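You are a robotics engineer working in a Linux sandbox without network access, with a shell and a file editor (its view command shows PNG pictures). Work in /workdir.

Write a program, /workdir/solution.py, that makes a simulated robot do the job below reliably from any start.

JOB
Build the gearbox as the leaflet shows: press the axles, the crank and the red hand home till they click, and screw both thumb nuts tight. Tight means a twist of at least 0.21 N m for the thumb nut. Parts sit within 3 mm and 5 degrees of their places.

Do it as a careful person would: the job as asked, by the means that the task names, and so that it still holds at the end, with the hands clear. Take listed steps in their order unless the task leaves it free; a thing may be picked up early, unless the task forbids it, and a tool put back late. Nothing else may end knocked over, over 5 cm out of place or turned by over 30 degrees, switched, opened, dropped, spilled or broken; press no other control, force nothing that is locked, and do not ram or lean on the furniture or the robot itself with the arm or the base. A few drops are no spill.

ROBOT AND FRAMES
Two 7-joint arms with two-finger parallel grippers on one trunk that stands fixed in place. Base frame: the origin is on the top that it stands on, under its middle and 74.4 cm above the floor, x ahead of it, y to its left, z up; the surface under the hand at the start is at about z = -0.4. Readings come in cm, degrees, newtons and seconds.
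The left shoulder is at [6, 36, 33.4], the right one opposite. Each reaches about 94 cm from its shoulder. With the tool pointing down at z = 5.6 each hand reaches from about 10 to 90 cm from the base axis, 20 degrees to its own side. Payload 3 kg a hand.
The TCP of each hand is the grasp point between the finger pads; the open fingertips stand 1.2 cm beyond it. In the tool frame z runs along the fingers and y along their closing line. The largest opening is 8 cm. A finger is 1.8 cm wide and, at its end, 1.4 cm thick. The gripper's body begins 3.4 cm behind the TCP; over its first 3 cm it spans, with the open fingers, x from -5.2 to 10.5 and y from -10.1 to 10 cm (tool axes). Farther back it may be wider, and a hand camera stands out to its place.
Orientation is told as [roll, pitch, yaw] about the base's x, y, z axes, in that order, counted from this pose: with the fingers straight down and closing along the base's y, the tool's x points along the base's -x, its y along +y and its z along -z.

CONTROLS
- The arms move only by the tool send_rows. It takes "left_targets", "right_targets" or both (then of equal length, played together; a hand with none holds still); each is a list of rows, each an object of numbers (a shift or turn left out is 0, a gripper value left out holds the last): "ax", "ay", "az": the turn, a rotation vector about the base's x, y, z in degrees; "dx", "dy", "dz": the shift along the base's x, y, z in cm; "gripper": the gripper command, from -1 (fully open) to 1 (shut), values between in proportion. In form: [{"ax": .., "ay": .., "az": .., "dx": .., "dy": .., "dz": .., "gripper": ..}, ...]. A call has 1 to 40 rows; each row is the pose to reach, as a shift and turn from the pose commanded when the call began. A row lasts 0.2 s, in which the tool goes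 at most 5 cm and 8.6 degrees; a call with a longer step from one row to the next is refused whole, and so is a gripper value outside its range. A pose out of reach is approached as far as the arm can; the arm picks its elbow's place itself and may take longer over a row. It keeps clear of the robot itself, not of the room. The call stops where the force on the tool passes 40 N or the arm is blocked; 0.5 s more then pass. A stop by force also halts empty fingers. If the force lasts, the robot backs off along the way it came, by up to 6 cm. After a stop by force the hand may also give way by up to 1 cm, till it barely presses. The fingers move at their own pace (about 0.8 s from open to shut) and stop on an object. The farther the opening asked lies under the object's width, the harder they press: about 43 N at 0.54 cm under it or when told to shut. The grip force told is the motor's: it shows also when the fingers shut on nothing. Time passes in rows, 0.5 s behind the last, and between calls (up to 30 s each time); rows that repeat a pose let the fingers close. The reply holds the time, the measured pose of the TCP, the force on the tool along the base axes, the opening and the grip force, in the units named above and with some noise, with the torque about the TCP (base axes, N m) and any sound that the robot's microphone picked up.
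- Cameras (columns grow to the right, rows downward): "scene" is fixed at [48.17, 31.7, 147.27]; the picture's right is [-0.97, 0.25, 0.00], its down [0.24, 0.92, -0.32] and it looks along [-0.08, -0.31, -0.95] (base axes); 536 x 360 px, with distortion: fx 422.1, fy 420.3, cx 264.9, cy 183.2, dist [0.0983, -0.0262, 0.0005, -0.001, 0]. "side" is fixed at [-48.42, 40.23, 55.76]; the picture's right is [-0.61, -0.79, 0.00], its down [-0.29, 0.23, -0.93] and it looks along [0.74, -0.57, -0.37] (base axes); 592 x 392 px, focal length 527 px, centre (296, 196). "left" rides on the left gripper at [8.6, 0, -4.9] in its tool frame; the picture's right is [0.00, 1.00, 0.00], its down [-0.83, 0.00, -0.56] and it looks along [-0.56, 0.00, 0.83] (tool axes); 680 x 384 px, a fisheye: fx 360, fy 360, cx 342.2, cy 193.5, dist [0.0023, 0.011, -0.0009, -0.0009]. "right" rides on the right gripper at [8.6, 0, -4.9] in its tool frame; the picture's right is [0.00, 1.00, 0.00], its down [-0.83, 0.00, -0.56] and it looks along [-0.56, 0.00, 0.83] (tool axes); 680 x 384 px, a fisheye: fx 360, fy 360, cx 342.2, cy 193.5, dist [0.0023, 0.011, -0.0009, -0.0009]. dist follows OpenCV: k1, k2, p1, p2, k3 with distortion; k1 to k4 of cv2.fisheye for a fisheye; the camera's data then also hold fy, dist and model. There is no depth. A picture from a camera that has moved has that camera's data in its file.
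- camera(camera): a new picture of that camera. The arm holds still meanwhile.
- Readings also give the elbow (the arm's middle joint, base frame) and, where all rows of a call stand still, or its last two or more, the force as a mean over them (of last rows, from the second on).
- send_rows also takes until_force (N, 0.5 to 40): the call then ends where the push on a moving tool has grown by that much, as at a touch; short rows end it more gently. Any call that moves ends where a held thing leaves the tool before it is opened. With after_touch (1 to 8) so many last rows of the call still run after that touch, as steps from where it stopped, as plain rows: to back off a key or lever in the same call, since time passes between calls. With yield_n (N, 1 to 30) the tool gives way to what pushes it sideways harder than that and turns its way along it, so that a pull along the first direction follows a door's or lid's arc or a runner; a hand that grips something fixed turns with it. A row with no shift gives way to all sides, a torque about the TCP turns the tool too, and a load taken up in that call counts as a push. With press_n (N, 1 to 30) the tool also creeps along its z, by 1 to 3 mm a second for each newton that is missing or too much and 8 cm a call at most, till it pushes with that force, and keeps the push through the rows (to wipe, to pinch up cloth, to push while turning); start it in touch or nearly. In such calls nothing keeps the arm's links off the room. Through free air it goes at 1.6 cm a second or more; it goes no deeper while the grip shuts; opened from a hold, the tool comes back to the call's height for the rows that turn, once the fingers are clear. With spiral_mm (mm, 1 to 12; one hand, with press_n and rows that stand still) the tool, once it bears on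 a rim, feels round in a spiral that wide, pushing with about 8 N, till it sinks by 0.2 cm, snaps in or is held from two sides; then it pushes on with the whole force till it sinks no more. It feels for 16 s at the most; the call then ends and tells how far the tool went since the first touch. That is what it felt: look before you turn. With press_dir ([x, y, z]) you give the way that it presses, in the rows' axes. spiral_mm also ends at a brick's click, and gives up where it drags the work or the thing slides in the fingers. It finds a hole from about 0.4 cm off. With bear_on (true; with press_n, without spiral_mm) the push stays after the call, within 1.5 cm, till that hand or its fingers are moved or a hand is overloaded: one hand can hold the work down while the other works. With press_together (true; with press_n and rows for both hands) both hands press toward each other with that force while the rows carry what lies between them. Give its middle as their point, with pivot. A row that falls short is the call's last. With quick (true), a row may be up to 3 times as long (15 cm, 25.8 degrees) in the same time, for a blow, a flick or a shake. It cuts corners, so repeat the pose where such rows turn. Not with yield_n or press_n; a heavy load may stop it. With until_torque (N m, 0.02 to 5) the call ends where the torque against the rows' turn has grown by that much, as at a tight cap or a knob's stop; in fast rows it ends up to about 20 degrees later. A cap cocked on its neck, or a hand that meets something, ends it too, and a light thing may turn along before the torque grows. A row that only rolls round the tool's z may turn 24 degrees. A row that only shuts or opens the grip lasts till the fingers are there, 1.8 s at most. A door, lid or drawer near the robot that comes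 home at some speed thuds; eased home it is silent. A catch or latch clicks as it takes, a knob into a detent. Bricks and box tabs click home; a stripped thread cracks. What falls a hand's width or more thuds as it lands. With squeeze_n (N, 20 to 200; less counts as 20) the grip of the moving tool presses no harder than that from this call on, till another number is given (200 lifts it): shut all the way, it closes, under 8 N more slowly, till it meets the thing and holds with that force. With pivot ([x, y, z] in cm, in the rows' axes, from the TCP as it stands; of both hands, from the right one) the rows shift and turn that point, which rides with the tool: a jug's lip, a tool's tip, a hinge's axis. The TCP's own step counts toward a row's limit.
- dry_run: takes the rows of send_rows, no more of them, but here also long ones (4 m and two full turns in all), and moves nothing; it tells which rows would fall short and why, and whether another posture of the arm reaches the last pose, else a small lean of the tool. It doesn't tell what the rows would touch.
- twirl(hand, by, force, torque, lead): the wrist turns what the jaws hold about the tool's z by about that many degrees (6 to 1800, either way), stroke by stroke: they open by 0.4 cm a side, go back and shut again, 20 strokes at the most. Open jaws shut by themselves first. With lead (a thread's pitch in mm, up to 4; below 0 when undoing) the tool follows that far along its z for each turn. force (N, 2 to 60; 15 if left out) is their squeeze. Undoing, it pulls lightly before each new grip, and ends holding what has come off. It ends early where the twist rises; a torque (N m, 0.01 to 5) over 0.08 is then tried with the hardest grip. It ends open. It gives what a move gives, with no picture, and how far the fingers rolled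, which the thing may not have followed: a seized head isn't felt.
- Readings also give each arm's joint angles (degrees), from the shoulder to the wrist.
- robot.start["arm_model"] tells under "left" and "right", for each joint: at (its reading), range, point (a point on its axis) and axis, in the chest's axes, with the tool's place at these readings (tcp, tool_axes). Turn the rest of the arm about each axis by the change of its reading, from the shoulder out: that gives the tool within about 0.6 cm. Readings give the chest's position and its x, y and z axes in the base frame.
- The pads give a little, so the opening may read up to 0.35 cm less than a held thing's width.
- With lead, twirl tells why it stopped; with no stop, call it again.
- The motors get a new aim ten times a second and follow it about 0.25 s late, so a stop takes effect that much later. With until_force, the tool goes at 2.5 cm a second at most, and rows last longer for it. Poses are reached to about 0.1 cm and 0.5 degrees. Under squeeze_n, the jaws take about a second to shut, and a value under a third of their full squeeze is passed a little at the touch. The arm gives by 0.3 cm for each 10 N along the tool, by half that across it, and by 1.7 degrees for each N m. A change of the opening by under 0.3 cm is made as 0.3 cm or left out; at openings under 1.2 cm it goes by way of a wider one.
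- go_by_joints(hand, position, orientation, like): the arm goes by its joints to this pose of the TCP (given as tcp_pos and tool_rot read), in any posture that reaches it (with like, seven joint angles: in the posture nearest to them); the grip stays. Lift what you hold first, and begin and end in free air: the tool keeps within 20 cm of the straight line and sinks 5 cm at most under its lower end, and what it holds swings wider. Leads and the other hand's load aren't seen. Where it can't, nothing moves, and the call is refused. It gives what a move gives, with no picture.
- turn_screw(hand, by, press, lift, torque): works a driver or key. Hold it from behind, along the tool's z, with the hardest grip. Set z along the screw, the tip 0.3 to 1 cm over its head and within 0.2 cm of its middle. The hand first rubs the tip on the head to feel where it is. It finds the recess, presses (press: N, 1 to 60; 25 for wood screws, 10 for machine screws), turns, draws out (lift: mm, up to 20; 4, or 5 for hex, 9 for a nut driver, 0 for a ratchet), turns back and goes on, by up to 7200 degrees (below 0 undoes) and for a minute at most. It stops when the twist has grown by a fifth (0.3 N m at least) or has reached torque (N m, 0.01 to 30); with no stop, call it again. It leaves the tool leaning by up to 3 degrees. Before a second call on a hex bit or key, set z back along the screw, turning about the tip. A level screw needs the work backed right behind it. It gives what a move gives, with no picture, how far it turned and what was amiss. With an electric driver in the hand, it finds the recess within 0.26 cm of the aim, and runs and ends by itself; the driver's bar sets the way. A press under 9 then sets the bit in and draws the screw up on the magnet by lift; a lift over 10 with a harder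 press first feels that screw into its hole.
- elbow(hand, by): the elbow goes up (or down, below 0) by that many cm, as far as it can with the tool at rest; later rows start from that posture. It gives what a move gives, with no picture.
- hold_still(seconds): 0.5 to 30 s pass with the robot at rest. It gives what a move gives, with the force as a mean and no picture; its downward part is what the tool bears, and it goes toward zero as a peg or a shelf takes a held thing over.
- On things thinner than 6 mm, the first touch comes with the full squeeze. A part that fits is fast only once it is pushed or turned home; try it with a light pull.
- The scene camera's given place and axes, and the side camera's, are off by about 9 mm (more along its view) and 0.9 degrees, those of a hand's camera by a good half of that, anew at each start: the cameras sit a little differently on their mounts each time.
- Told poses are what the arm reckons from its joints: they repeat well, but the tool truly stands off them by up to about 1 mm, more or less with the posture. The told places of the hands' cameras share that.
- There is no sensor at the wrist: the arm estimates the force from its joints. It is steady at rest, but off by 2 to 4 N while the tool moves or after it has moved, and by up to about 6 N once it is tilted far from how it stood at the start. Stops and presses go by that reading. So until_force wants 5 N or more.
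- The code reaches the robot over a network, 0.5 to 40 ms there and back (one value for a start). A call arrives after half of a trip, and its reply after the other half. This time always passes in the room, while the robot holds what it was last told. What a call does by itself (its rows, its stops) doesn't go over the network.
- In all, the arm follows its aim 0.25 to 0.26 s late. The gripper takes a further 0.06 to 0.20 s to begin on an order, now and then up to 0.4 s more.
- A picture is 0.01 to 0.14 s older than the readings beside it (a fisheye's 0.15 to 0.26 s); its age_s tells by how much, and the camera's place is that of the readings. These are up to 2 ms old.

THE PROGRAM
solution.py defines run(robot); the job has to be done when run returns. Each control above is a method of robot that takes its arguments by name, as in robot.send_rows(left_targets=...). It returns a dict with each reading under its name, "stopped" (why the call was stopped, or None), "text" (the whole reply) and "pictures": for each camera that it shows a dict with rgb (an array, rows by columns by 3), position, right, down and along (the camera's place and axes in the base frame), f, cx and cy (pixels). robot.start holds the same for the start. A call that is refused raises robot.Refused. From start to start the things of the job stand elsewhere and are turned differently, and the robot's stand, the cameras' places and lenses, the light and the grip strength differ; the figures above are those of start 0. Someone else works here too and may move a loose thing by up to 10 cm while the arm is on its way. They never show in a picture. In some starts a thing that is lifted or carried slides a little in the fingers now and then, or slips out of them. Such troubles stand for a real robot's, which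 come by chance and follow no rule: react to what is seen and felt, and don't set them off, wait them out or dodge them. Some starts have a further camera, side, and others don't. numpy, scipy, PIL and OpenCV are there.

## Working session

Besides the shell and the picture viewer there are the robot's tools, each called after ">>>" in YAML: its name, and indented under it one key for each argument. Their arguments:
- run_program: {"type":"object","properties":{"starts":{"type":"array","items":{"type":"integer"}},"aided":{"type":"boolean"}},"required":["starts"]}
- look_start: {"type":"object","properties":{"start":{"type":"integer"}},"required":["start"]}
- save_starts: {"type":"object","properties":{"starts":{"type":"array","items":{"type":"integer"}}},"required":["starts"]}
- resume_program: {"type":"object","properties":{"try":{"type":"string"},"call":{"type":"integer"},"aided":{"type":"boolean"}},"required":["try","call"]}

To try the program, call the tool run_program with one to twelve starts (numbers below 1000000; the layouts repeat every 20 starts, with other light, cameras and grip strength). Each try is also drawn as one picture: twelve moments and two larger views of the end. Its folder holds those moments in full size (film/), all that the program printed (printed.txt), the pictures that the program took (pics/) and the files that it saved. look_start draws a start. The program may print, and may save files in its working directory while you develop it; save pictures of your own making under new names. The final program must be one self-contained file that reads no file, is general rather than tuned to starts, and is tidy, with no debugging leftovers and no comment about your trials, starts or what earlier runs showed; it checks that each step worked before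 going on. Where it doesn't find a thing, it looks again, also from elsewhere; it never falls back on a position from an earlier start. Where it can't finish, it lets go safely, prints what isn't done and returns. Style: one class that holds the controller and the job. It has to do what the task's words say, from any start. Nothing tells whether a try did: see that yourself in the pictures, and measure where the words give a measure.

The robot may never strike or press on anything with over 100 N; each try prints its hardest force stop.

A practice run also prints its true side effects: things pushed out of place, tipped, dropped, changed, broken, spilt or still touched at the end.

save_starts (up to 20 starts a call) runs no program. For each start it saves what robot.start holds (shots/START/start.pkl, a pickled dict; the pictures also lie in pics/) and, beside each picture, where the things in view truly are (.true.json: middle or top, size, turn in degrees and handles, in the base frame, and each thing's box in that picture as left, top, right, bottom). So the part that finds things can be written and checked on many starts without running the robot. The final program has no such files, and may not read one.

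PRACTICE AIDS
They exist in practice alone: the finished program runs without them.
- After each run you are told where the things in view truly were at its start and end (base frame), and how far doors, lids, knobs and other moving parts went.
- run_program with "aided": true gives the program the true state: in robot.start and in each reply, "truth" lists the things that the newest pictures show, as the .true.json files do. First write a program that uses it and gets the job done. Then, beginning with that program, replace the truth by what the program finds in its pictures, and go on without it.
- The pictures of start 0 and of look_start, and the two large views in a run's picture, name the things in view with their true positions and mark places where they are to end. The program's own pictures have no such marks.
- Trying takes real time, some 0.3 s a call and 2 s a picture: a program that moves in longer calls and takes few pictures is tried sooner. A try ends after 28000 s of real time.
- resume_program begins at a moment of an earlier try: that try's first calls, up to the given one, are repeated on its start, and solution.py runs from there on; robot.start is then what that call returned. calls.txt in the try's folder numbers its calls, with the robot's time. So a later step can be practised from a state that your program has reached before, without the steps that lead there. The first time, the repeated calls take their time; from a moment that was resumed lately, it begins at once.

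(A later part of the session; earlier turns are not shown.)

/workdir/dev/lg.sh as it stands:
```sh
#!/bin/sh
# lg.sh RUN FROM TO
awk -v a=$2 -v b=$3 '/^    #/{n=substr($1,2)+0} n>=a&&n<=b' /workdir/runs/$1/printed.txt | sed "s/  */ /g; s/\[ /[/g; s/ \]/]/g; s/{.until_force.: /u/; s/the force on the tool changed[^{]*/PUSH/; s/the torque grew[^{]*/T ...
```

```bash
cd /workdir && for s in 12 13 15 16 18 21 36 7; do echo "== $s"; grep -E "^Setback|^Stopped|^The gear|^END|Traceback|DROP|located" runs/042_start$s/printed.txt | cut -c1-130 | uniq -c; done
```

```text
== 12
      1   DROP tall collar [60. -5.  5.]
      1 Setback: the tall collar slipped.
      1   located tall collar [59.99 -5.12  2.23] -> [60.   -5.15 -0.87] up 1.0 belief 0.9
      1   DROP sleeve [33. 39. 18.]
      1 Setback: the sleeve slipped.
      1   located sleeve [33.03 38.66 12.91] -> [33.16 38.59  1.14] up 1.0 belief 0.8
      1   DROP crank [45. 17.  6.]
      1 Setback: the crank slipped.
      1   located crank [46.59 17.8   4.9 ] -> [50.05 10.38  0.27] up 0.0 belief 0.94
      1 The gearbox is built.
      1 END t 1792.4 real 3696
== 13
      1   DROP axle [29. 47. 15.]
      1 Setback: the axle slipped.
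      1   located axle [28.71 46.57  8.37] -> [28.74 46.69  2.82] up 1.0 belief 0.71
      1   DROP tall collar [18. 14. 14.]
      1 Setback: the tall collar slipped.
      1   located tall collar [18.32 13.77 10.98] -> [18.37 13.77  1.89] up 1.0 belief 0.66
      1   DROP white gear [41. -8. 13.]
      1 Setback: the white gear slipped.
      1   located white gear [41.45 -7.6   9.22] -> [ 41.82 -10.33  -0.14] up 1.0 belief 0.87
      1   DROP green gear [ 35. -18.  10.]
      1 Setback: the green gear slipped.
      1   located green gear [ 35.16 -18.31   6.84] -> [ 35.01 -18.23  -0.12] up 1.0 belief 0.91
      1   DROP sleeve [21. -9. 19.]
      1 Setback: the sleeve slipped.
      1   located sleeve [20.93 -8.7  13.69] -> [20.92 -8.7   1.89] up 1.0 belief 0.83
      1   DROP sleeve [25. 28. 12.]
      1 Setback: the sleeve slipped.
      1   located sleeve [25.15 27.68  6.23] -> [25.14 27.68 -0.11] up 1.0 belief 0.8
      1   DROP bridge [18. 12. 15.]
      1 Setback: the bridge slipped.
      1   located bridge [19.22  5.63 13.74] -> [ 9.73  5.17 -0.08] up 1.0 belief 0.89
      1 Setback: no hand got at the bridge.
      1   located bridge [ 9.73  5.17 -0.08] -> [ 9.74  5.16 -0.08] up 1.0 belief 0.91
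      1 Setback: no hand got at the bridge.
      1   located bridge [ 9.74  5.16 -0.08] -> [ 9.74  5.17 -0.08] up 1.0 belief 0.9
      1 Setback: no hand got at the bridge.
      1   located bridge [ 9.74  5.17 -0.08] -> [ 9.75  5.16 -0.08] up 1.0 belief 0.9
      1 Setback: no hand got at the bridge.
      1   located bridge [ 9.75  5.16 -0.08] -> [ 9.75  5.16 -0.08] up 1.0 belief 0.9
      1 Setback: no hand got at the bridge.
      1   located bridge [ 9.75  5.16 -0.08] -> [ 9.76  5.16 -0.08] up 1.0 belief 0.9
      1 Setback: no hand got at the bridge.
      1   located bridge [ 9.76  5.16 -0.08] -> [ 9.76  5.16 -0.08] up 1.0 belief 0.91
      1 Setback: no hand got at the bridge.
      1   located bridge [ 9.76  5.16 -0.08] -> [ 9.74  5.17 -0.08] up 1.0 belief 0.9
      1 Setback: no hand got at the bridge.
      1   located bridge [ 9.74  5.17 -0.08] -> [ 9.75  5.16 -0.08] up 1.0 belief 0.91
      1 Setback: no hand got at the bridge.
      1   located bridge [ 9.75  5.16 -0.08] -> [ 9.75  5.17 -0.08] up 1.0 belief 0.91
      1 Setback: no hand got at the bridge.
      1   located bridge [ 9.75  5.17 -0.08] -> [ 9.75  5.16 -0.08] up 1.0 belief 0.91
      1 Setback: no hand got at the bridge.
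      1   located bridge [ 9.75  5.16 -0.08] -> [ 9.76  5.17 -0.08] up 1.0 belief 0.9
      1 Setback: no hand got at the bridge.
      1   located bridge [ 9.76  5.17 -0.08] -> [ 9.75  5.16 -0.08] up 1.0 belief 0.9
      1 Setback: no hand got at the bridge.
      1   located bridge [ 9.75  5.16 -0.08] -> [ 9.74  5.16 -0.08] up 1.0 belief 0.91
      1 Setback: no hand got at the bridge.
      1   located bridge [ 9.74  5.16 -0.08] -> [ 9.74  5.16 -0.08] up 1.0 belief 0.91
      1 Setback: no hand got at the bridge.
      1   located bridge [ 9.74  5.16 -0.08] -> [ 9.75  5.17 -0.08] up 1.0 belief 0.91
      1 Stopped: too many tries at the bridge. Not done: bridge, ring, nut, nut, crank, red hand.
      1 END t 1660.9 real 2234
== 15
      1   DROP axle [26.  5. 11.]
      1 Setback: the axle slipped.
      1   located axle [26.09  5.35  4.24] -> [26.04  5.32  0.84] up 1.0 belief 0.95
      1   DROP short collar [  4. -11.   6.]
      1 Setback: the short collar slipped.
      1   located short collar [  3.62 -11.     4.86] -> [  3.59 -10.94  -0.76] up 1.0 belief 0.92
      1 Setback: the medium collar slipped.
      1   located medium collar [ 26.18 -30.57   5.7 ] -> [ 33.25 -34.49   0.15] up 0.0 belief 0.96
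      1   DROP medium collar [ 32. -33.   1.]
      1   DROP white gear [42.  4. 12.]
      1 Setback: the white gear slipped.
      1   located white gear [41.88  4.1   8.23] -> [42.45  4.29  0.26] up 1.0 belief 0.83
      1   DROP blue gear [18. 58.  6.]
      1 Setback: the blue gear slipped.
      1   located blue gear [17.92 58.37  2.17] -> [17.42 58.09 -0.78] up 1.0 belief 0.91
      1   DROP sleeve [44.  8. 11.]
      1 Setback: the sleeve slipped.
      1   located sleeve [43.99  8.36  5.62] -> [50.25 17.69  0.29] up 0.0 belief 0.93
      1   DROP sleeve [45. 21.  7.]
      1 Setback: the sleeve slipped.
      1   located sleeve [49.98 20.    7.02] -> [44.52 21.4   0.32] up 0.0 belief 0.93
      1 Setback: the bridge sits 18 mm high.
      1 Setback: the ring slipped.
      1   located ring [ 27.26 -21.06   6.29] -> [ 28.32 -19.13  -0.76] up 1.0 belief 0.91
      1   DROP nut [27. -2. 15.]
      1 Setback: the nut slipped.
      1   located nut [26.52 -0.84 12.95] -> [33.75  1.34 -0.77] up 1.0 belief 0.93
      1   DROP crank [47. 32.  9.]
      1 Setback: the crank slipped.
      1   located crank [44.89 32.66  8.5 ] -> [48.98 29.41 -0.72] up 1.0 belief 0.96
      1 Setback: the red hand is not where it was.
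      1   located red hand [47.53 21.33 -0.76] -> [50.72 24.51 -0.76] up 1.0 belief 0.95
      1   DROP red hand [42.  1. 16.]
      1 Setback: the red hand slipped.
      1   located red hand [42.26  1.39 13.79] -> [44.52  6.86 -0.76] up 1.0 belief 0.94
      1 The gearbox is built.
      1 END t 2538.1 real 4584
== 16
      1 Setback: the bridge slipped.
      1   located bridge [38.62  3.51  6.17] -> [37.16  0.4  -0.8 ] up 1.0 belief 0.89
      1 Setback: the axle slipped.
      1   located axle [24.68 16.28  7.98] -> [29.94  8.96  0.77] up 1.0 belief 0.73
      1   DROP axle [46.  5. 18.]
      1 Setback: the axle slipped.
      1   located axle [47.4   2.77 11.97] -> [43.49 18.9  -0.44] up 0.0 belief 0.93
      1 Setback: the axle slipped.
      1   located holder [25.59 32.31 -0.88] -> [25.58 32.23 -0.88] up 1.0 belief 0.65
      1   located axle [25.22 34.16 -0.28] -> [25.26 34.28 -0.28] up 1.0 belief 0.89
      1   DROP axle [25. 38. 11.]
      1 Setback: the axle slipped.
      1   located axle [24.74 38.13  4.2 ] -> [24.53 38.11 -0.28] up 1.0 belief 0.87
      1 Setback: the short collar slipped.
      1   located short collar [ 12.19 -18.67  -0.82] -> [ 11.16 -18.15  -0.82] up 1.0 belief 0.93
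      1   DROP white gear [30.  4. 14.]
      1 Setback: the white gear slipped.
      1   located white gear [29.57  3.76 10.31] -> [29.53  3.7   3.38] up 1.0 belief 0.67
      1 Setback: the white gear sits 5 mm high.
      1 Setback: the white gear sits 4 mm high.
      1 Setback: the blue gear slipped.
      1   located blue gear [53.77 42.95 -0.84] -> [54.   43.03 -0.84] up 1.0 belief 0.91
      1   DROP blue gear [48. 16. 12.]
      1 Setback: the blue gear slipped.
      1   located blue gear [48.1  16.44  8.27] -> [47.89 16.25 -0.87] up 1.0 belief 0.9
      1   DROP sleeve [ 28. -13.  18.]
      1 Setback: the sleeve slipped.
      1   located sleeve [ 28.28 -13.45  13.  ] -> [ 28.34 -13.49   1.18] up 1.0 belief 0.9
      1 Setback: no hand got at the bridge.
      1   located bridge [37.16  0.4  -0.8 ] -> [37.17  0.38 -0.8 ] up 1.0 belief 0.89
      1 Setback: no hand got at the bridge.
      1   located bridge [37.17  0.38 -0.8 ] -> [37.16  0.39 -0.8 ] up 1.0 belief 0.89
      1 Setback: no hand got at the bridge.
      1   located bridge [37.16  0.39 -0.8 ] -> [37.14  0.39 -0.8 ] up 1.0 belief 0.89
      1 Setback: no hand got at the bridge.
      1   located bridge [37.14  0.39 -0.8 ] -> [37.15  0.4  -0.8 ] up 1.0 belief 0.89
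      1 Setback: no hand got at the bridge.
      1   located bridge [37.15  0.4  -0.8 ] -> [37.17  0.38 -0.8 ] up 1.0 belief 0.88
      1 Setback: no hand got at the bridge.
      1   located bridge [37.17  0.38 -0.8 ] -> [37.16  0.37 -0.8 ] up 1.0 belief 0.88
      1 Setback: no hand got at the bridge.
      1   located bridge [37.16  0.37 -0.8 ] -> [37.16  0.38 -0.8 ] up 1.0 belief 0.89
      1 Setback: no hand got at the bridge.
      1   located bridge [37.16  0.38 -0.8 ] -> [37.16  0.38 -0.8 ] up 1.0 belief 0.88
      1 Setback: no hand got at the bridge.
      1   located bridge [37.16  0.38 -0.8 ] -> [37.15  0.38 -0.8 ] up 1.0 belief 0.88
      1 Setback: no hand got at the bridge.
      1   located bridge [37.15  0.38 -0.8 ] -> [37.16  0.39 -0.8 ] up 1.0 belief 0.89
      1 Setback: no hand got at the bridge.
      1   located bridge [37.16  0.39 -0.8 ] -> [37.17  0.39 -0.8 ] up 1.0 belief 0.88
      1 Setback: no hand got at the bridge.
      1   located bridge [37.17  0.39 -0.8 ] -> [37.16  0.39 -0.8 ] up 1.0 belief 0.88
      1 Setback: no hand got at the bridge.
      1   located bridge [37.16  0.39 -0.8 ] -> [37.16  0.38 -0.8 ] up 1.0 belief 0.89
      1 Setback: no hand got at the bridge.
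      1   located bridge [37.16  0.38 -0.8 ] -> [37.17  0.39 -0.8 ] up 1.0 belief 0.89
      1 Setback: no hand got at the bridge.
      1   located bridge [37.17  0.39 -0.8 ] -> [37.17  0.39 -0.8 ] up 1.0 belief 0.89
      1 Setback: no hand got at the bridge.
      1   located bridge [37.17  0.39 -0.8 ] -> [37.15  0.4  -0.8 ] up 1.0 belief 0.89
      1 Stopped: too many tries at the bridge. Not done: bridge, ring, nut, nut, crank, red hand.
      1 END t 1504.3 real 1931
== 18
      1   DROP short collar [28. -7. 13.]
      1 Setback: the short collar slipped.
      1   located short collar [28.02 -7.56 11.07] -> [28.07 -7.46  1.92] up 1.0 belief 0.83
      1   DROP tall collar [ 40. -31.  13.]
      1 Setback: the tall collar slipped.
      1   located tall collar [ 40.66 -30.58  10.44] -> [ 52.83 -24.08   0.81] up 0.0 belief 0.99
      1 Setback: the pinion slipped.
      1   located pinion [46.52  4.69  6.92] -> [37.4   0.22  0.88] up 1.0 belief 0.91
      1   DROP white gear [ 45. -12.  14.]
      1 Setback: the white gear slipped.
      1   located white gear [ 45.24 -12.28  10.11] -> [ 51.76 -31.34   3.54] up -0.64 belief 0.71
      1 Setback: the white gear is not where it was.
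      1   located white gear [ 51.76 -31.34   3.54] -> [ 51.75 -31.31   3.55] up -0.64 belief 0.72
      1 Setback: the white gear is not where it was.
      1   located white gear [ 51.75 -31.31   3.55] -> [ 51.71 -31.34   3.54] up -0.64 belief 0.71
      1 Setback: the white gear is not where it was.
      1   located white gear [ 51.71 -31.34   3.54] -> [ 51.76 -31.34   3.51] up -0.64 belief 0.71
      1 Setback: the white gear is not where it was.
      1   located white gear [ 51.76 -31.34   3.51] -> [ 51.76 -31.31   3.55] up -0.64 belief 0.71
      1 Setback: the white gear is not where it was.
      1   located white gear [ 51.76 -31.31   3.55] -> [ 51.75 -31.31   3.56] up -0.64 belief 0.72
      1 Setback: the white gear is not where it was.
      1   located white gear [ 51.75 -31.31   3.56] -> [ 51.76 -31.33   3.53] up -0.64 belief 0.71
      1 Setback: the white gear is not where it was.
      1   located white gear [ 51.76 -31.33   3.53] -> [ 51.75 -31.33   3.52] up -0.64 belief 0.71
      1 Setback: the white gear is not where it was.
      1   located white gear [ 51.75 -31.33   3.52] -> [ 51.75 -31.32   3.54] up -0.64 belief 0.71
      1 Setback: the white gear is not where it was.
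      1   located white gear [ 51.75 -31.32   3.54] -> [ 51.76 -31.32   3.55] up -0.64 belief 0.71
      1 Setback: the white gear is not where it was.
      1   located white gear [ 51.76 -31.32   3.55] -> [ 51.75 -31.31   3.54] up -0.64 belief 0.71
      1 Setback: the white gear is not where it was.
      1   located white gear [ 51.75 -31.31   3.54] -> [ 51.77 -31.33   3.54] up -0.64 belief 0.71
      1 Setback: the white gear is not where it was.
      1   located white gear [ 51.77 -31.33   3.54] -> [ 51.77 -31.31   3.56] up -0.64 belief 0.71
      1 Setback: the white gear is not where it was.
      1   located white gear [ 51.77 -31.31   3.56] -> [ 51.75 -31.33   3.53] up -0.64 belief 0.71
      1 Setback: the white gear is not where it was.
      1   located white gear [ 51.75 -31.33   3.53] -> [ 51.79 -31.35   3.52] up -0.64 belief 0.71
      1 Setback: the white gear is not where it was.
      1   located white gear [ 51.79 -31.35   3.52] -> [ 51.76 -31.31   3.55] up -0.64 belief 0.72
      1 Stopped: too many tries at the white gear. Not done: white gear, blue gear, green gear, sleeve, sleeve, bridge, ring, nut, nut, cr
      1 END t 2872.0 real 3306
== 21
      1   DROP axle [28. 25. 14.]
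      1 Setback: the axle slipped.
      1   located axle [28.31 24.83  7.96] -> [28.2  24.81  2.14] up 1.0 belief 0.75
      1   DROP axle [23. 24. 15.]
      1 Setback: the axle slipped.
      1   located axle [21.59 23.8   8.57] -> [24.36 17.26 -0.4 ] up 0.0 belief 0.89
      1   DROP short collar [ 22. -39.   6.]
      1 Setback: the short collar slipped.
      1   located short collar [ 21.8  -38.97   4.81] -> [ 21.78 -38.95  -0.78] up 1.0 belief 0.89
      1 Setback: the short collar is not where it was.
      1   located short collar [ 21.78 -38.95  -0.78] -> [ 23.21 -46.83  -0.79] up 1.0 belief 0.94
      1 Setback: the medium collar slipped.
      1   located medium collar [ 36.62 -23.48   5.59] -> [ 40.23 -17.09   0.2 ] up 1.0 belief 0.81
      1   DROP sleeve [49.  7. 11.]
      1 Setback: the sleeve slipped.
      1   located sleeve [48.83  6.55  5.64] -> [48.82  6.43 -0.75] up 1.0 belief 0.77
      1   DROP sleeve [ 28. -12.  18.]
      1 Setback: the sleeve slipped.
      1   located sleeve [ 27.57 -11.75  12.93] -> [ 27.69 -11.65   1.22] up 1.0 belief 0.83
      1   DROP nut [40.  7. 10.]
      1 Setback: the nut slipped.
      1   located nut [39.46  7.09  8.05] -> [35.24 22.12 -0.78] up 1.0 belief 0.97
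      1 Setback: the fingers missed the crank.
      1   located crank [10.93 26.12  0.32] -> [11.01 26.22  0.32] up 0.0 belief 0.9
      1 Setback: the fingers missed the crank.
      1   located crank [10.93 26.18  0.32] -> [10.99 26.19  0.32] up 0.0 belief 0.89
      1 Setback: the fingers missed the crank.
      1   located crank [10.91 26.17  0.32] -> [10.98 26.21  0.32] up 0.0 belief 0.91
      1 Setback: the fingers missed the crank.
      1   located crank [10.9  26.16  0.32] -> [11.   26.21  0.32] up 0.0 belief 0.9
      1 The gearbox is built.
      1 END t 2331.8 real 4304
== 36
      1 Setback: the axle is not at its place.
      1   located axle [29.17 -1.69 12.33] -> [30.3  0.1  1.9] up 0.0 belief 0.74
      1 Setback: the axle slipped.
      1   located axle [48.89 32.51 17.2 ] -> [29.47 10.31  1.88] up 0.0 belief 0.9
      1 Setback: the axle is not at its place.
      1 Stopped: the axle is lost. Not done: axle, axle, short collar, short collar, medium collar, tall collar, pinion, white gear, blue 
      1 END t 1156.8 real 1459
== 7
      1   DROP green gear [44. 13. 22.]
      1 Setback: the green gear slipped.
      1   located green gear [44.26 13.81 19.07] -> [45.46 13.12 -0.48] up 1.0 belief 0.91
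      1   DROP sleeve [27. 36. 19.]
      1 Setback: the sleeve slipped.
      1   located sleeve [26.85 35.53 13.39] -> [26.8  35.52  1.57] up 1.0 belief 0.85
      1 Setback: the crank is not where it was.
      1   located crank [38.98 50.23  0.65] -> [44.19 57.15  0.7 ] up 0.0 belief 0.94
      1 Setback: the red hand is not where it was.
      1   located red hand [47.4  15.08 -0.43] -> [51.98 18.47 -0.41] up 1.0 belief 0.97
      1 The gearbox is built.
      1 END t 1877.8 real 3786
```

```bash
cd /workdir && grep -nE "^STEP|^Setback|pick |put down|picked|feel|located|^table" runs/042_start36/printed.txt | cut -c1-170
```

```text
77:  feel 0 2.0 -> 0.047
87:table -0.47
110:  pick bridge left [38.71  3.5  -0.5 ] tilt 0 w 3.2 cost 1.29 [ 45.  15.   0. 144.  -0.  20. -48.]
117:  agree pick 0.92
123:  picked: op 3.13 held [-0.01  0.    1.34]
131:  put down bridge [44.   16.   -0.47] 1.0
132:STEP 0 # 126 axle -8.175 t 192.0 real 242 base [29.35  0.99 -0.48] -94.35
133:  pick axle right [26.63 26.33  0.05] tilt -20 w 0.8 cost 0.67 [ 38.  37.  32. 102.   1.  47. -96.]
140:  agree pick 0.95
146:  picked: op 0.79 held [ 2.07 -0.    6.07]
159:STEP 1 # 150 axle -2.725 t 234.3 real 297 base [29.33  0.98 -0.47] -94.43
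160:  pick axle right [25.97 30.27  0.05] tilt -20 w 0.8 cost 0.73 [ 39.  38.  34. 104.  -4.  34. -61.]
165:  agree pick 0.95
171:  picked: op 0.79 held [ 2.06 -0.    6.05]
184:STEP 2 # 172 axle 2.725 t 271.1 real 353 base [29.3   0.99 -0.47] -94.38
185:  pick axle right [25.32 34.22  0.05] tilt -32 w 0.8 cost 1.24 [ 38.  53.  39.  81.   2.  55. -96.]
190:  agree pick 0.59
196:  picked: op 0.77 held [3.25 0.   5.57]
268:  feel 2.725 8.25 -> -0.7
269:Setback: the axle is not at its place.
364:  located axle [29.17 -1.69 12.33] -> [30.3  0.1  1.9] up 0.0 belief 0.74
365:  pick axle right [24.66 38.17  0.05] tilt -32 w 0.8 cost 1.24 [ 45.  60.  36.  68.   1.  60. -94.]
372:  agree pick 0.62
378:  picked: op 0.79 held [3.26 0.   5.55]
381:Setback: the axle slipped.
403:  located axle [48.89 32.51 17.2 ] -> [29.47 10.31  1.88] up 0.0 belief 0.9
404:  pick axle right [29.47 10.31  1.88] tilt -20 w 0.8 cost 1.48 [  41.   33.   15.  107.    4.   57. -147.]
412:  agree pick 0.86
418:  picked: op 0.63 held [-5.5   0.    3.22]
448:  feel 2.725 8.25 -> -0.66
449:Setback: the axle is not at its place.
```

```bash
cd /workdir && cat src/24_find.py
```

```text
    # ================================================================== finding things
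    def shape(self, kind, pose):
        """What shows of a thing: the arms' foot plates hide what stands low in them, and polished sides mirror the table.

        The base shows with all that is built on it; parts without a plain outline only count as a cover.
        """
        low = kind.mirror
        if any((np.abs(pose[:3, 3] - shoulder + (3, 0, 0))[:2] < (13, 10)).all() for shoulder in self.shoulder.values()):
            low = np.clip(self.FOOT_PLATE - pose[2, 3], low, kind.height)
        low = (-99, -99, low if pose[2, 2] > 0.9 else 0)
        shape = {colour: [np.maximum(solid, low) for solid in solids] for colour, solids in kind.shape.items()}
        if kind.colour == "brass" and any(self.on_pin(pose, step) for step in self.steps):
            shape["cover"] = [self.cylinder(0.5, kind.top, kind.top + 5)]
        for part in (part for part in self.parts if part.seat is not None and kind is self.kinds["base"]):
            colour = part.kind.colour if part.name in ("sleeve", "bridge", "ring", "nut") else "cover"
            shape[colour] = shape.get(colour, []) + [self.apply(part.seat, solid) for solid in self.solids(part.kind.shape)]
        return shape

    def agreement(self, view, shape, pose):
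        """How well a silhouette covers a patch of its colours, from 0 to 1, or None if little of it is in sight."""
        corners = self.apply(pose, np.vstack(self.solids(shape, "cover") + shape.get("any", [])))
        middle = (corners.min(0) + corners.max(0)) / 2
        if self.in_sight(view, self.project(view, middle + np.clip(corners - middle, -4, 4))).mean() < 0.6:
            return None
        if "steel" in shape and pose[2, 2] > 0.9:
            return float(self.upright(view, middle[None])[0])
        pixels, camera = self.project(view, corners), np.linalg.inv(pose) @ self.camera(view)
        rim = int(2 + 0.15 * min(*cv2.minAreaRect(pixels.astype(np.float32))[1], 80))
        left, top = np.maximum(pixels.min(0) - rim, 0).astype(int)
        window = np.s_[top:int(pixels[:, 1].max()) + rim, left:int(pixels[:, 0].max()) + rim]
        seen = view.hidden[window] == 0
        areas = {colour: np.zeros(seen.shape, np.uint8) for colour in shape if colour != "any"}
        for colour, area in areas.items():
            for solid in shape[colour]:
                ring = self.outline(view, [solid], camera)[1]
                cv2.fillPoly(area, [((ring - (left, top)) * 16).astype(np.int32)], 1, shift=4)
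        layers = sum(areas.values())
        areas.pop("cover", None)
        beyond = cv2.distanceTransform((layers == 0).astype(np.uint8), cv2.DIST_L2, 3)
        shares = []
        for colour, area in areas.items():
            mask = (self.mask(view, colour)[window] > 0) & seen
            inside = (cv2.erode(area, None) > 0) & seen & (mask | (layers == 1))
            spill = mask[(beyond > 0) & (beyond < rim)].sum() * (not shares)
            if inside.any():
                shares.append(mask[inside].sum() / (inside.sum() + 2 * spill + 1))
            if shares and colour == "steel":
                shares = [np.sqrt(shares[0] * self.glint(view, pose))]
        if "any" in shape:
            rows = self.edges(view, {"any": shape["any"], "cover": self.solids(shape)}, camera, 3)
            shares += [np.sum(np.clip(rows[:, 8], 0, 1) * (np.abs(rows[:, 7]) < 2)) / (len(rows) + 1)][:len(rows)]
        return float(np.mean(shares + shares[:1])) if shares else None

    def glint(self, view, pose):
        """The share of a lying axle's length along which a streak runs that is brighter than both its flanks."""
        across = np.cross(pose[:3, 2], pose[:3, 3] - self.camera(view)[:3, 3])
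        grid = [pose[:3, 3] + along * pose[:3, 2] + aside * across / np.linalg.norm(across)
                for along, aside in product(np.linspace(0.2, 7.2, 30), np.linspace(-0.48, 0.48, 13))]
        light = self.sample(view.tint[..., 2], self.project(view, grid)[None]).reshape(10, 3, 13).mean(1)
        flanks = np.maximum(np.minimum.accumulate(light, 1), np.minimum.accumulate(light[:, ::-1], 1)[:, ::-1])
        return np.minimum((light - flanks).max(1) / 0.15, 1).mean()

    def upright(self, view, tops):
        """How much each of some places looks like a standing axle's top: a grey spot with two long edges under it."""
        sight = tops - self.camera(view)[:3, 3]
        across = np.cross(sight, (0, 0, 1)) / np.hypot(*sight.T[:2])[:, None]
        beyond = tops + 0.7 * np.cross(across, sight) / np.linalg.norm(sight, axis=1)[:, None]
        spine = np.stack([beyond, tops, *(tops - (0, 0, down) for down in np.linspace(0.6, 4.2, 20))], 1)
        grid = spine[:, :, None] + np.linspace(-0.64, 0.64, 9)[:, None] * across[:, None, None]
        tint = self.sample(view.tint, self.project(view, grid).reshape(len(tops), -1, 2)).reshape(grid.shape)
        spot = tint[:, 1, 3:6].mean(1)
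        grey = np.clip(spot @ self.COLOURS["steel"][0][:3] / 0.22, 0, 1)
        distinct = np.minimum(np.linalg.norm(tint[:, (0, 1, 1), (4, 0, 8)] - spot[:, None], axis=2) / 0.2, 1).mean(1)
        slopes = (tint[:, 2:, 2:, 2] - tint[:, 2:, :-2, 2]).reshape(-1, 4, 5, 7)
        steady = np.abs(slopes.mean(2)) - slopes.std(2)
        edged = np.clip(np.minimum(steady[..., :2].max(2), steady[..., -2:].max(2)) / 0.05, 0, 1).mean(1)
        return 0.95 * np.sqrt(grey * distinct) * (0.3 + 0.7 * edged) * self.in_sight(view, self.project(view, tops))

    def belief(self, views, kind, pose):
        """How well the better views agree with a thing in a pose; one view alone leaves it in doubt."""
        shares = [self.agreement(view, self.shape(kind, pose), pose) for view in views]
        shares = sorted(share for share in shares if share is not None)
        best = shares[len(shares) // 4:]
        return sum(best) / max(len(best), 1.5)

    def floor(self, support):
        """The height of the table, or of a wide block's true top."""
        return support[0, -1] + 0.25 if len(support) else self.table

    def blobs(self, view, kind, rest, support):
        """Place and long direction of each patch that could be a thing resting so on the table or on a block."""
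        labels, stats, centres = cv2.connectedComponentsWithStats(self.mask(view, kind.colour) & ~view.hidden)[1:]
        height = self.floor(support) + self.apply(rest, kind.middle)[2]
        places = self.cast(view, np.nan_to_num(centres), height)
        distance = np.linalg.norm(places - self.camera(view)[:3, 3], axis=1)
        size = stats[:, 4] * (distance / view.lens[0, 0]) ** 2 / kind.area
        likely = (stats[:, 4] > 20) & (size > 0.25) & (size < 3.5) & (distance < 70) & self.on_table(places)
        if len(support):
            likely &= self.block_gaps(places * (1, 1, 0), support) < 1.5
        for index in np.flatnonzero(likely[1:]) + 1:
            spots = self.cast(view, cv2.findNonZero((labels == index).astype(np.uint8)), height)
            long_way = np.linalg.svd(spots - spots.mean(0), full_matrices=False)[2][0]
            run = (spots - places[index]) @ long_way
            unseen = (kind.length - np.ptp(run)) / 2
            for slide in (unseen, -unseen) if unseen > 1 else (0,):
                place = places[index] + long_way * ((run.min() + run.max()) / 2 + slide)
                yield distance[index] + 5 * abs(slide), view, place, self.heading(long_way)

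    def nearest_views(self, views, place, count):
        seeing = [view for view in views if self.in_sight(view, self.project(view, place))[0]]
        return sorted(seeing, key=lambda view: np.linalg.norm(view.told[:3, 3] - place))[:count]

    def refit(self, views, kind, pose, reaches, rise=0.0, lean=0.0):
        """A thing's pose fitted to some views; it may also rise and lean by about so much."""
        turn = 20 * (kind.turns > 1 or abs(pose[2, 2]) < 0.999)
        return self.fit(views, self.shape(kind, pose), pose, (1.5, 1.5, rise, lean, lean, turn), reaches)

    def candidates(self, views, name, fallen):
        """Every place where the pictures may show a thing of one kind, with its best pose there."""
        kind, found, blocks = self.kinds[name], [], self.blocks()
        supports = [blocks[:0]] + [block[None] for block in blocks if fallen and block[3:5].min() + block[5] > 1.3]
        for support, rest in product(supports, kind.rests + kind.falls * fallen):
            tried = []
            blobs = (blob for view in views for blob in self.blobs(view, kind, rest, support))
            for _, view, place, long_way in sorted(blobs, key=lambda blob: blob[0]):
                if (sum(self.apart(place, other) < 1.5 for other in tried) > 1 or self.claimed(place, kind, self.parts)
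                        or self.claimed(place, kind, [part for part in found if part.belief > 0.88])):
                    continue
                tried.append(place)
                trials, turns = [], kind.turns if abs(rest[2, 2]) > 0.99 else 8
                for turn in range(turns):
                    pose = self.pose(yaw=long_way + turn * 360 / turns) @ rest
                    pose = self.shifted(pose, place - self.apply(pose, kind.middle))
                    pose = self.refit([view], kind, pose, (14, 7, 4) if kind.area > 5 else (6, 3))
                    trials.append((self.agreement(view, self.shape(kind, pose), pose) or 0, pose))
                near = self.nearest_views(views, place, 6)
                for share, pose in sorted(trials, key=lambda trial: -trial[0])[:1 + turns // 4]:
                    floor = self.apply(pose, kind.corners)[:, 2].min()
                    for reaches, rise, lean in (((9, 6, 4), 0.05, 0), ((20, 14, 9, 6, 4), 1, 20))[:(share > 0.35) * (1 + fallen)]:
                        pose = self.refit(near, kind, pose, reaches, rise, lean)
                        sunk = max(floor - 0.2 - self.apply(pose, kind.corners)[:, 2].min(), 0) * fallen
                        found.append(self.part(name, pose, self.belief(near, kind, pose) - lean / 330 - min(sunk, 0.3)))
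        return found + [axle for support in supports * (name == "axle") for axle in self.standing_axles(views, support)]

    def standing_axles(self, views, support):
        """Yields the likeliest axles that stand free on the table or on a square block; all near views have to agree."""
        kind, tops, blocks, floor = self.kinds["axle"], np.zeros((0, 3)), self.blocks(), self.floor(support)
        for view in () if support[:, 5].any() else views:
            pixels = np.argwhere(self.mask(view, "steel")[::3, ::3])[:, ::-1] * 3
            places = self.cast(view, np.vstack([pixels, (0, 0)]), floor + kind.height)
            under, beside, tall = (self.block_gaps(places * (1, 1, 0), some) for some in (
                support, blocks[blocks[:, -1] > floor], blocks[blocks[:, -1] > floor + 3.2]))
            places = places[(np.linalg.norm(places - view.told[:3, 3], axis=1) < 45) & self.on_table(places)
                            & (under * len(support) < 0.2) & (beside > 0.3) & (tall > 1.2)]
            if len(places):
                tops = np.vstack([tops, places[self.upright(view, places).argsort()[-25:]]])
        for _ in range(2):
            if len(tops):
                top = tops[np.sort([self.upright(view, tops) for view in views], 0)[-4:].sum(0).argmax()]
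                tops, near = tops[np.linalg.norm(tops - top, axis=1) > 1.4], self.nearest_views(views, top, 6)
                around = top + self.box(*[np.linspace(-0.2, 0.2, 5)] * 2, (0,))
                shares = [self.upright(view, around) for view in near] + [np.full(len(around), 0.4)] * (3 - len(near))
                beliefs = 1 / np.mean(1 / np.maximum(shares, 0.15), 0)
                yield self.part("axle", self.pose(around[beliefs.argmax()] - (0, 0, kind.height)), beliefs.max())

    def part(self, name, pose, belief):
        return SimpleNamespace(name=name, kind=self.kinds[name], pose=pose, belief=belief, found=pose, seat=None, stuck=False)

    def claimed(self, place, kind, parts):
        """Whether one of some parts accounts for a kind's colour at a place."""
        return any(self.apart(place, self.middle(part)) < max(part.kind.width / 2, 1.4,
                                                              part.kind.height / 2 * np.hypot(*part.pose[:2, 2]))
                   for part in parts if part.kind.colour == kind.colour)

    def middle(self, part):
        return self.apply(self.place_of(part), part.kind.middle)

    # ================================================================== the table
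    def chart(self, view):
        """Enters the bare wood that a picture shows into the map of the table."""
        bare = cv2.erode(self.mask(view, "wood"), np.ones((5, 5)))
        pixels = np.argwhere(bare[::3, ::3])[:, ::-1] * 3
        if len(pixels):
            pixels = pixels[self.rays(view, pixels)[:, 2] < -0.45]
        if len(pixels):
            places = self.cast(view, pixels, self.table)
            self.wood[self.cells(places)] = 1
            self.widen_room(places[:, :2])

    def cells(self, places):
        index = np.clip(np.rint(places[..., :2]).astype(int) + self.MAP, 0, 2 * self.MAP - 1)
        return index[..., 0], index[..., 1]

    def outline_unknown(self):
        """Maps the distance from the wide stretches where no wood was seen; the leaflet stands in one of them."""
        grid = np.dstack(np.mgrid[-self.MAP:self.MAP, -self.MAP:self.MAP])
        covered = (grid @ self.walls[:, :2].T + self.walls[:, 2]).max(-1) < -2
        covered &= cv2.morphologyEx(self.wood, cv2.MORPH_CLOSE, np.ones((3, 3))) == 0
        covered &= (grid[..., 0] > 22) | (np.abs(grid[..., 1]) > 56)
        wide = cv2.distanceTransform(covered.astype(np.uint8), cv2.DIST_L2, 5) > 8
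        covered &= cv2.distanceTransform((~wide).astype(np.uint8), cv2.DIST_L2, 5) < 12
        self.margin = (cv2.distanceTransform((~covered).astype(np.uint8), cv2.DIST_L2, 5).clip(0, 99)
                       - cv2.distanceTransform(covered.astype(np.uint8), cv2.DIST_L2, 5))

    def on_table(self, places):
        inside = (places[:, :2] @ self.walls[:, :2].T + self.walls[:, 2]).max(1) < -2
        return inside & (self.margin[self.cells(places)] > 0)
```

```bash
cd /workdir && sh dev/lg.sh 042_start36 148 260
```

```text
 #148 r u12} [30.05 9.33 6.65] [0.1 -20.1 -124.3] F [-0.7 -1.2 1.2] Tz 0.23 op 0.77 33.0 PUSH{heard: snap}
 #149 r [30.06 9.26 6.65] [0.1 -20.1 -124.3] F [-0.8 -1. 0.] Tz 0.1 op 1.78 0.0 
 #150 r [30.07 9.26 10.91] [0.1 -20.1 -124.3] F [0.1 -1.1 -1.2] Tz 0.22 op 1.78 0.1 
STEP 1 # 150 axle -2.725 t 234.3 real 297 base [29.33 0.98 -0.47] -94.43
 pick axle right [25.97 30.27 0.05] tilt -20 w 0.8 cost 0.73 [39. 38. 34. 104. -4. 34. -61.]
 #151 r [30.06 9.26 10.93] [0.1 -20.1 -124.3] F [0. -0.7 -0.8] Tz 0.14 op 2.57 0.0 
 #152 r go_b [30.01 9.28 17.87] [0.1 -20.1 -124.4] F [-1.2 0.3 -0.9] Tz 0.31 op 2.57 0.0 
 #153 r go_b [26.9 29.11 14.72] [0. -19.8 129.3] F [-0.6 -0.3 -0.9] Tz 0.02 op 2.57 0.1 
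 #155 look ([25.9, 30.3, 3.8], -171.0, 0, [0.0, 7.5])
 agree pick 0.95
 #156 r [25.88 30.18 10.95] [0. -19.8 129.4] F [-1.5 -0.1 1.] Tz 0.14 op 2.57 0.0 
 #157 r u10} [25.91 30.14 6.43] [-0.1 -19.8 129.4] F [-0.6 -0.3 1.4] Tz 0.07 op 2.57 0.1 
 #158 r {squeeze_n: 200} [25.92 30.15 6.44] [-0.1 -19.8 129.4] F [-0.6 0. 1.3] Tz 0.05 op 0.79 32.9 
 #159 r [25.98 30.18 10.96] [-0.1 -19.8 129.4] F [-0.9 -0.7 0.2] Tz -0.05 op 0.79 32.9 
 #160 r [26.83 29.09 14.73] [-0.1 -19.8 129.5] F [-1.2 1.1 0.4] Tz 0.11 op 0.79 33.0 
 picked: op 0.79 held [2.06 -0. 6.05]
 #161 r go_b [36.77 19.5 13.22] [-5.8 -3.5 120.5] F [-0.6 0.4 0.1] Tz -0.02 op 0.79 32.8 
 #162 r go_b [45.42 8.43 14.68] [-13.8 8. 108.8] F [-1.8 -1. 0.2] Tz 0.12 op 0.79 32.9 
 #163 r go_b [29.42 3.68 10.93] [-0.1 -19.8 55.6] F [-0.4 0.2 1.4] Tz -0.02 op 0.79 33.3 
 #165 look ([29.5, 3.8, 8.3], 115.0, 0, [4.5, 12.0])
 #165 support 0.93
 #166 r [29.46 3.57 10.91] [-0.2 -19.8 55.7] F [-0.5 0.3 1.6] Tz -0.11 op 0.79 32.9 
 #167 r u7} [29.45 3.61 9.14] [-0.2 -19.8 55.7] F [-1.2 0. 1.7] Tz 0.06 op 0.79 33.1 
 #168 r u7} [29.46 3.64 7.27] [-0.1 -19.8 55.7] F [-0.6 0.2 4.3] Tz 0.07 op 0.79 33.1 
 #169 r u7} [29.49 3.65 7.02] [-0.2 -19.8 55.7] F [-1.1 -1.5 9.1] Tz 0.0 op 0.79 32.9 
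 #170 r u12} [29.47 3.67 6.65] [-0.2 -19.8 55.7] F [0.5 0.5 2.3] Tz 0.1 op 0.79 33.1 PUSH{heard: snap}
 #171 r [29.46 3.67 6.64] [-0.2 -19.8 55.7] F [0.2 0. 1.5] Tz 0.07 op 1.78 0.1 
 #172 r [29.4 3.58 10.91] [-0.2 -19.8 55.7] F [-1.5 0.7 0.4] Tz -0.12 op 1.78 0.0 
STEP 2 # 172 axle 2.725 t 271.1 real 353 base [29.3 0.99 -0.47] -94.38
 pick axle right [25.32 34.22 0.05] tilt -32 w 0.8 cost 1.24 [38. 53. 39. 81. 2. 55. -96.]
 #173 r [29.42 3.59 10.89] [-0.2 -19.8 55.7] F [-1.4 0.7 0.2] Tz -0.13 op 2.59 0.1 
 #174 r go_b [43. 14.04 13.25] [9.2 -15.1 69.6] F [-1.5 0.3 1.1] Tz -0.07 op 2.59 0.1 
 #175 r go_b [27.51 33.4 14.32] [0.1 -31.8 159.3] F [-0.6 0. 0.] Tz -0.14 op 2.59 0.1 
 #177 look ([25.2, 34.2, 3.8], -171.0, 0, [0.0, 7.5])
 agree pick 0.59
 #178 r [25.48 34.22 11.03] [0.1 -31.9 159.1] F [-0.4 -1. -0.1] Tz 0.02 op 2.59 0.1 
 #179 r u10} [25.42 34.19 6.53] [0.1 -31.9 159.1] F [-0.4 0.4 1.] Tz 0.15 op 2.59 0.1 
 #180 r {squeeze_n: 200} [25.42 34.19 6.5] [0.1 -31.9 159.1] F [-0.4 0.3 0.9] Tz 0.15 op 0.77 32.7 
 #181 r [25.46 34.21 11.02] [0.1 -31.9 159.1] F [0.2 -0.4 -0.8] Tz 0.0 op 0.68 32.9 
 #182 r [27.37 33.43 14.37] [0.1 -31.9 159.2] F [-1.2 0.9 -1.6] Tz -0.09 op 0.68 33.2 
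 picked: op 0.77 held [3.25 0. 5.57]
 #183 r go_b [30.86 22.61 13.49] [2.5 -11.3 158.5] F [-0.4 -0.1 -0.8] Tz -0.04 op 0.67 32.8 
 #184 r go_b [36.43 9.11 17.8] [0. -0.1 151.9] F [-0.3 -0.6 1.] Tz 0.08 op 0.67 33.3 
 #185 r go_b [29.18 -1.58 10.97] [0. -31.8 -124.9] F [1.3 -0.2 -0.7] Tz 0.2 op 0.67 33.0 
 #187 look ([29.0, -1.9, 6.7], -97.0, 3, [2.9, 10.4])
 #187 support 0.89
 #188 r [29.28 -1.57 10.96] [0. -31.8 -124.9] F [0.6 -0.1 -0.7] Tz 0.2 op 0.67 33.2 
 #189 r u7} [29.28 -1.56 9.52] [0. -31.8 -124.9] F [0.4 -0.4 0.2] Tz 0.27 op 0.67 33.3 PUSH
 #190 r [29.29 -1.56 9.73] [0. -31.8 -124.9] F [0.1 -0.8 -1.5] Tz 0.1 op 0.67 33.0 
 #191 r u7} [29.3 -1.54 9.49] [0. -31.8 -124.9] F [0.5 -0.8 -0.1] Tz 0.16 op 0.67 33.6 PUSH
 #192 r u7} [29.32 -1.52 9.49] [0. -31.7 -124.8] F [0.7 -0.5 0.2] Tz 0.23 op 0.67 33.2 PUSH
 #193 r [29.28 -1.54 9.7] [0. -31.8 -124.9] F [0.7 -0.8 -1.1] Tz 0.1 op 0.67 32.8 
 #194 r u7} [29.35 -1.47 9.48] [0. -31.8 -124.9] F [0.5 -0.9 0.] Tz 0.09 op 0.67 32.9 PUSH
 #195 r [29.25 -1.54 10.77] [0. -31.8 -124.8] F [0.3 -1.3 -1.5] Tz 0.04 op 0.67 33.5 
 #196 r [29.2 -1.65 10.75] [0. -31.8 -124.9] F [0.7 -1.6 -1.5] Tz 0.13 op 0.67 32.6 
 #197 r u7} [29.2 -1.69 9.48] [0. -31.8 -124.8] F [0.6 -1.1 -0.1] Tz 0.2 op 0.67 32.8 PUSH
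 #198 r [29.19 -1.68 9.69] [0. -31.8 -124.9] F [0.7 -0.8 -1.3] Tz 0.21 op 0.67 32.9 
 #199 r u7} [29.23 -1.61 9.45] [0. -31.7 -124.8] F [0.6 -0.3 0.1] Tz 0.16 op 0.67 33.2 PUSH
 #200 r [29.13 -1.76 10.73] [0. -31.8 -124.8] F [0.4 -0.5 -1.7] Tz 0.21 op 0.67 33.0 
 #201 r [29.44 -1.39 10.7] [0. -31.8 -124.9] F [0.1 -0.7 -0.6] Tz 0.1 op 0.67 32.7 
 #202 r u7} [29.48 -1.31 9.45] [0. -31.8 -124.8] F [0.4 -0.1 0.2] Tz 0.28 op 0.67 32.8 PUSH
 #203 r [29.37 -1.34 9.71] [0. -31.8 -124.8] F [0. -0.6 -1.] Tz 0.13 op 0.67 32.9 
 #204 r u7} [29.41 -1.3 9.45] [0. -31.8 -124.8] F [0.3 -0.6 0.4] Tz 0.17 op 0.67 33.0 PUSH
 #205 r [29.35 -1.37 10.76] [0. -31.7 -124.9] F [0.2 -0.1 -1.2] Tz 0.21 op 0.67 32.8 
 #206 r [29.4 -1.65 10.74] [0. -31.8 -124.8] F [0.2 0.4 -1.2] Tz 0.32 op 0.67 33.2 
 #207 r u7} [29.53 -1.59 9.41] [0. -31.8 -124.9] F [1. -0.4 -0.3] Tz 0.27 op 0.67 33.4 PUSH
 #208 r [29.44 -1.63 9.65] [0. -31.7 -124.8] F [0.7 -0.6 -1.4] Tz 0.29 op 0.67 33.2 
 #209 r u7} [29.49 -1.59 9.41] [0. -31.8 -124.9] F [0.3 -1. 0.] Tz 0.13 op 0.67 33.2 PUSH
 #210 r [29.42 -1.63 10.66] [0. -31.8 -124.9] F [0.4 -0.7 -1.6] Tz 0.15 op 0.67 33.2 
 #211 r [29.12 -1.41 10.63] [0. -31.8 -124.8] F [0.6 -1.4 -0.7] Tz 0.11 op 0.67 33.2 
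 #212 r u7} [29.2 -1.36 9.39] [0. -31.8 -124.8] F [0. -0.7 0.8] Tz 0.24 op 0.67 33.0 PUSH
 #213 r [29.16 -1.44 9.65] [0. -31.8 -124.9] F [0.5 -1.2 -0.9] Tz 0.09 op 0.67 32.6 
 #214 r u7} [29.16 -1.39 9.38] [0. -31.8 -124.8] F [-0.2 -1.4 -0.4] Tz 0.15 op 0.67 32.7 PUSH
 #215 r [29.1 -1.43 10.66] [0. -31.8 -124.8] F [0.3 -1.4 -2.] Tz 0.19 op 0.67 32.9 
 #216 r [29.06 -1.9 10.63] [0. -31.8 -124.8] F [0.4 -0.4 -1.1] Tz 0.09 op 0.67 32.9 
 #217 r u7} [29.1 -1.8 9.35] [0. -31.8 -124.8] F [-0.1 -1.1 0.3] Tz 0.27 op 0.67 32.7 PUSH
 #218 r [29.01 -1.83 9.57] [0. -31.7 -124.8] F [-0.3 -1.1 -0.7] Tz 0.18 op 0.67 33.0 
 #219 r u7} [29.12 -1.72 9.31] [0. -31.8 -124.8] F [-0.4 -1.5 0.3] Tz 0.29 op 0.67 32.6 PUSH
 #220 r [29.01 -1.91 10.64] [0. -31.8 -124.9] F [-0.3 -1.2 -1.6] Tz 0.11 op 0.67 33.0 
 #221 r [29.5 -1.22 10.59] [0. -31.8 -124.9] F [-1. -2.1 -0.6] Tz 0.25 op 0.67 33.9 
 #222 r u7} [29.59 -1.06 9.27] [0. -31.8 -124.9] F [0.8 -1.7 0.4] Tz 0.21 op 0.67 32.1 PUSH
 #223 r [29.51 -1.23 9.5] [0. -31.8 -124.9] F [0.6 -0.7 -0.6] Tz 0.15 op 0.67 33.0 
 #224 r u7} [29.53 -1.2 9.2] [0. -31.8 -124.9] F [1. -0.1 0.2] Tz 0.05 op 0.67 33.0 PUSH
 #225 r [29.51 -1.27 10.47] [0. -31.8 -124.9] F [0.3 -0.8 -1.2] Tz 0.06 op 0.67 33.1 
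 #226 r [29.28 -1.88 10.48] [0. -31.8 -124.9] F [0.6 0. -0.1] Tz 0.15 op 0.67 33.1 
 #227 r u7} [29.32 -1.84 9.18] [0. -31.8 -124.9] F [0.7 -0.3 0.1] Tz 0.22 op 0.67 33.3 PUSH
 #228 r [29.33 -1.82 9.41] [0. -31.7 -124.9] F [0.4 -0.5 -0.8] Tz 0.21 op 0.67 32.8 
 #229 r u7} [29.33 -1.81 9.09] [0. -31.8 -124.9] F [0.7 -0.2 0.2] Tz 0.26 op 0.67 32.7 PUSH
 #230 r [29.3 -1.84 10.44] [0. -31.8 -124.8] F [1.2 -0.9 -1.6] Tz 0.11 op 0.67 33.2 
 #231 r [29.22 -1.24 10.45] [0. -31.8 -124.8] F [0.9 -0.9 -1.] Tz 0.15 op 0.67 33.2 
 #232 r u7} [29.26 -1.14 9.06] [0. -31.8 -124.9] F [1.4 -0.8 -0.5] Tz 0.16 op 0.67 33.4 PUSH
 #233 r [29.25 -1.2 9.27] [0. -31.8 -124.9] F [0.7 -0.3 -2.] Tz 0.11 op 0.67 33.2 
 #234 r u7} [29.28 -1.17 8.98] [0. -31.8 -124.9] F [1. -0.9 -0.8] Tz 0.11 op 0.67 33.3 PUSH
 #235 r u7} [29.28 -1.19 8.93] [0. -31.8 -124.9] F [1.2 -0.7 -0.8] Tz 0.14 op 0.67 33.1 PUSH
 #236 r [29.3 -1.18 9.16] [0. -31.8 -124.9] F [1.1 -0.6 -1.6] Tz 0.04 op 0.67 33.0 
 #237 r u7} [29.28 -1.19 8.76] [0. -31.8 -124.9] F [0.6 -0.2 -1.2] Tz 0.07 op 0.67 33.6 PUSH
 #238 r [29.21 -1.18 9.12] [0. -31.7 -124.9] F [0. -0.2 -1.2] Tz 0.24 op 0.67 32.5 
 #239 r u7} [29.28 -1.21 8.65] [0. -31.8 -124.9] F [0.2 0.3 -1.2] Tz 0.14 op 0.67 32.7 PUSH
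 #240 r [29.29 -1.19 8.95] [0. -31.7 -124.9] F [-0.2 -0.1 -1.8] Tz 0.21 op 0.67 32.8 
 #241 r u7} [29.31 -1.16 8.58] [0. -31.8 -124.9] F [0.1 -0.6 -0.8] Tz 0.31 op 0.67 32.6 PUSH
 #242 r u12} [29.27 -1.2 7.4] [0. -31.8 -124.9] F [0.4 -1.6 0.8] Tz 0.24 op 0.67 33.0 
 #243 r u24} [29.27 -1.2 7.4] [0. -31.8 -124.9] F [0.4 -1.9 0.5] Tz 0.24 op 0.67 33.7 
 #244 r [29.27 -1.21 7.39] [0. -31.8 -124.9] F [0.4 -1.9 0.3] Tz 0.24 op 1.76 0.0 
 #245 r [29.22 -1.21 10.93] [0. -31.8 -124.8] F [-0.5 -1.9 -1.2] Tz 0.12 op 1.76 0.1 
 #246 r [29.24 -1.22 11.01] [0. -31.8 -124.9] F [-0.6 -2.1 -1.] Tz 0.15 op 0.0 25.4 
 #247 r go_b [32.3 2.9 16.65] [-0.2 0.1 -154.8] F [-0.8 0.5 1.6] Tz 0.15 op 0.0 25.5 
 #248 r go_b [29.18 -1.73 13.47] [-0.2 0.1 -154.6] F [-0.4 1.3 1.6] Tz 0.03 op 0.0 25.8 
 #250 look ([28.1, -2.9, 1.8], -35.0, 90, [1.3, 2.4])
 #250 support 0.88
 #251 r u7} [29.1 -1.74 9.96] [-0.1 0. -154.6] F [-0.3 -0.8 1.3] Tz 0.26 op 0.0 26.0 
 #252 r u7} [29.1 -1.74 8.28] [-0.1 0. -154.6] F [-1.2 -1.1 0.9] Tz 0.05 op 0.0 25.0 
 #253 r [29.13 -1.8 13.46] [-0.1 0. -154.5] F [-1.1 -1.3 0.3] Tz 0.04 op 0.0 25.8 
 feel 2.725 8.25 -> -0.7
Setback: the axle is not at its place.
 #254 r [29.09 -1.79 13.49] [-0.1 0. -154.6] F [-1.2 -1.4 0.5] Tz 0.07 op 7.99 0.0 
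 #255 r go_b [41.53 -1.69 17.51] [0.1 -0.3 179.9] F [-1. 1.1 0.2] Tz 0.21 op 7.99 0.0 
 #257 look ([29.5, 3.7, 4.0], 114.0, 0, [0.2, 7.7])
 #258 r go_b [31.32 -13.8 17.51] [0.2 -0.2 100.1] F [-0.3 0.9 1.3] Tz 0.23 op 7.99 0.1 
 #260 look ([28.1, -2.9, 1.8], -35.0, 90, [1.3, 2.4])
```

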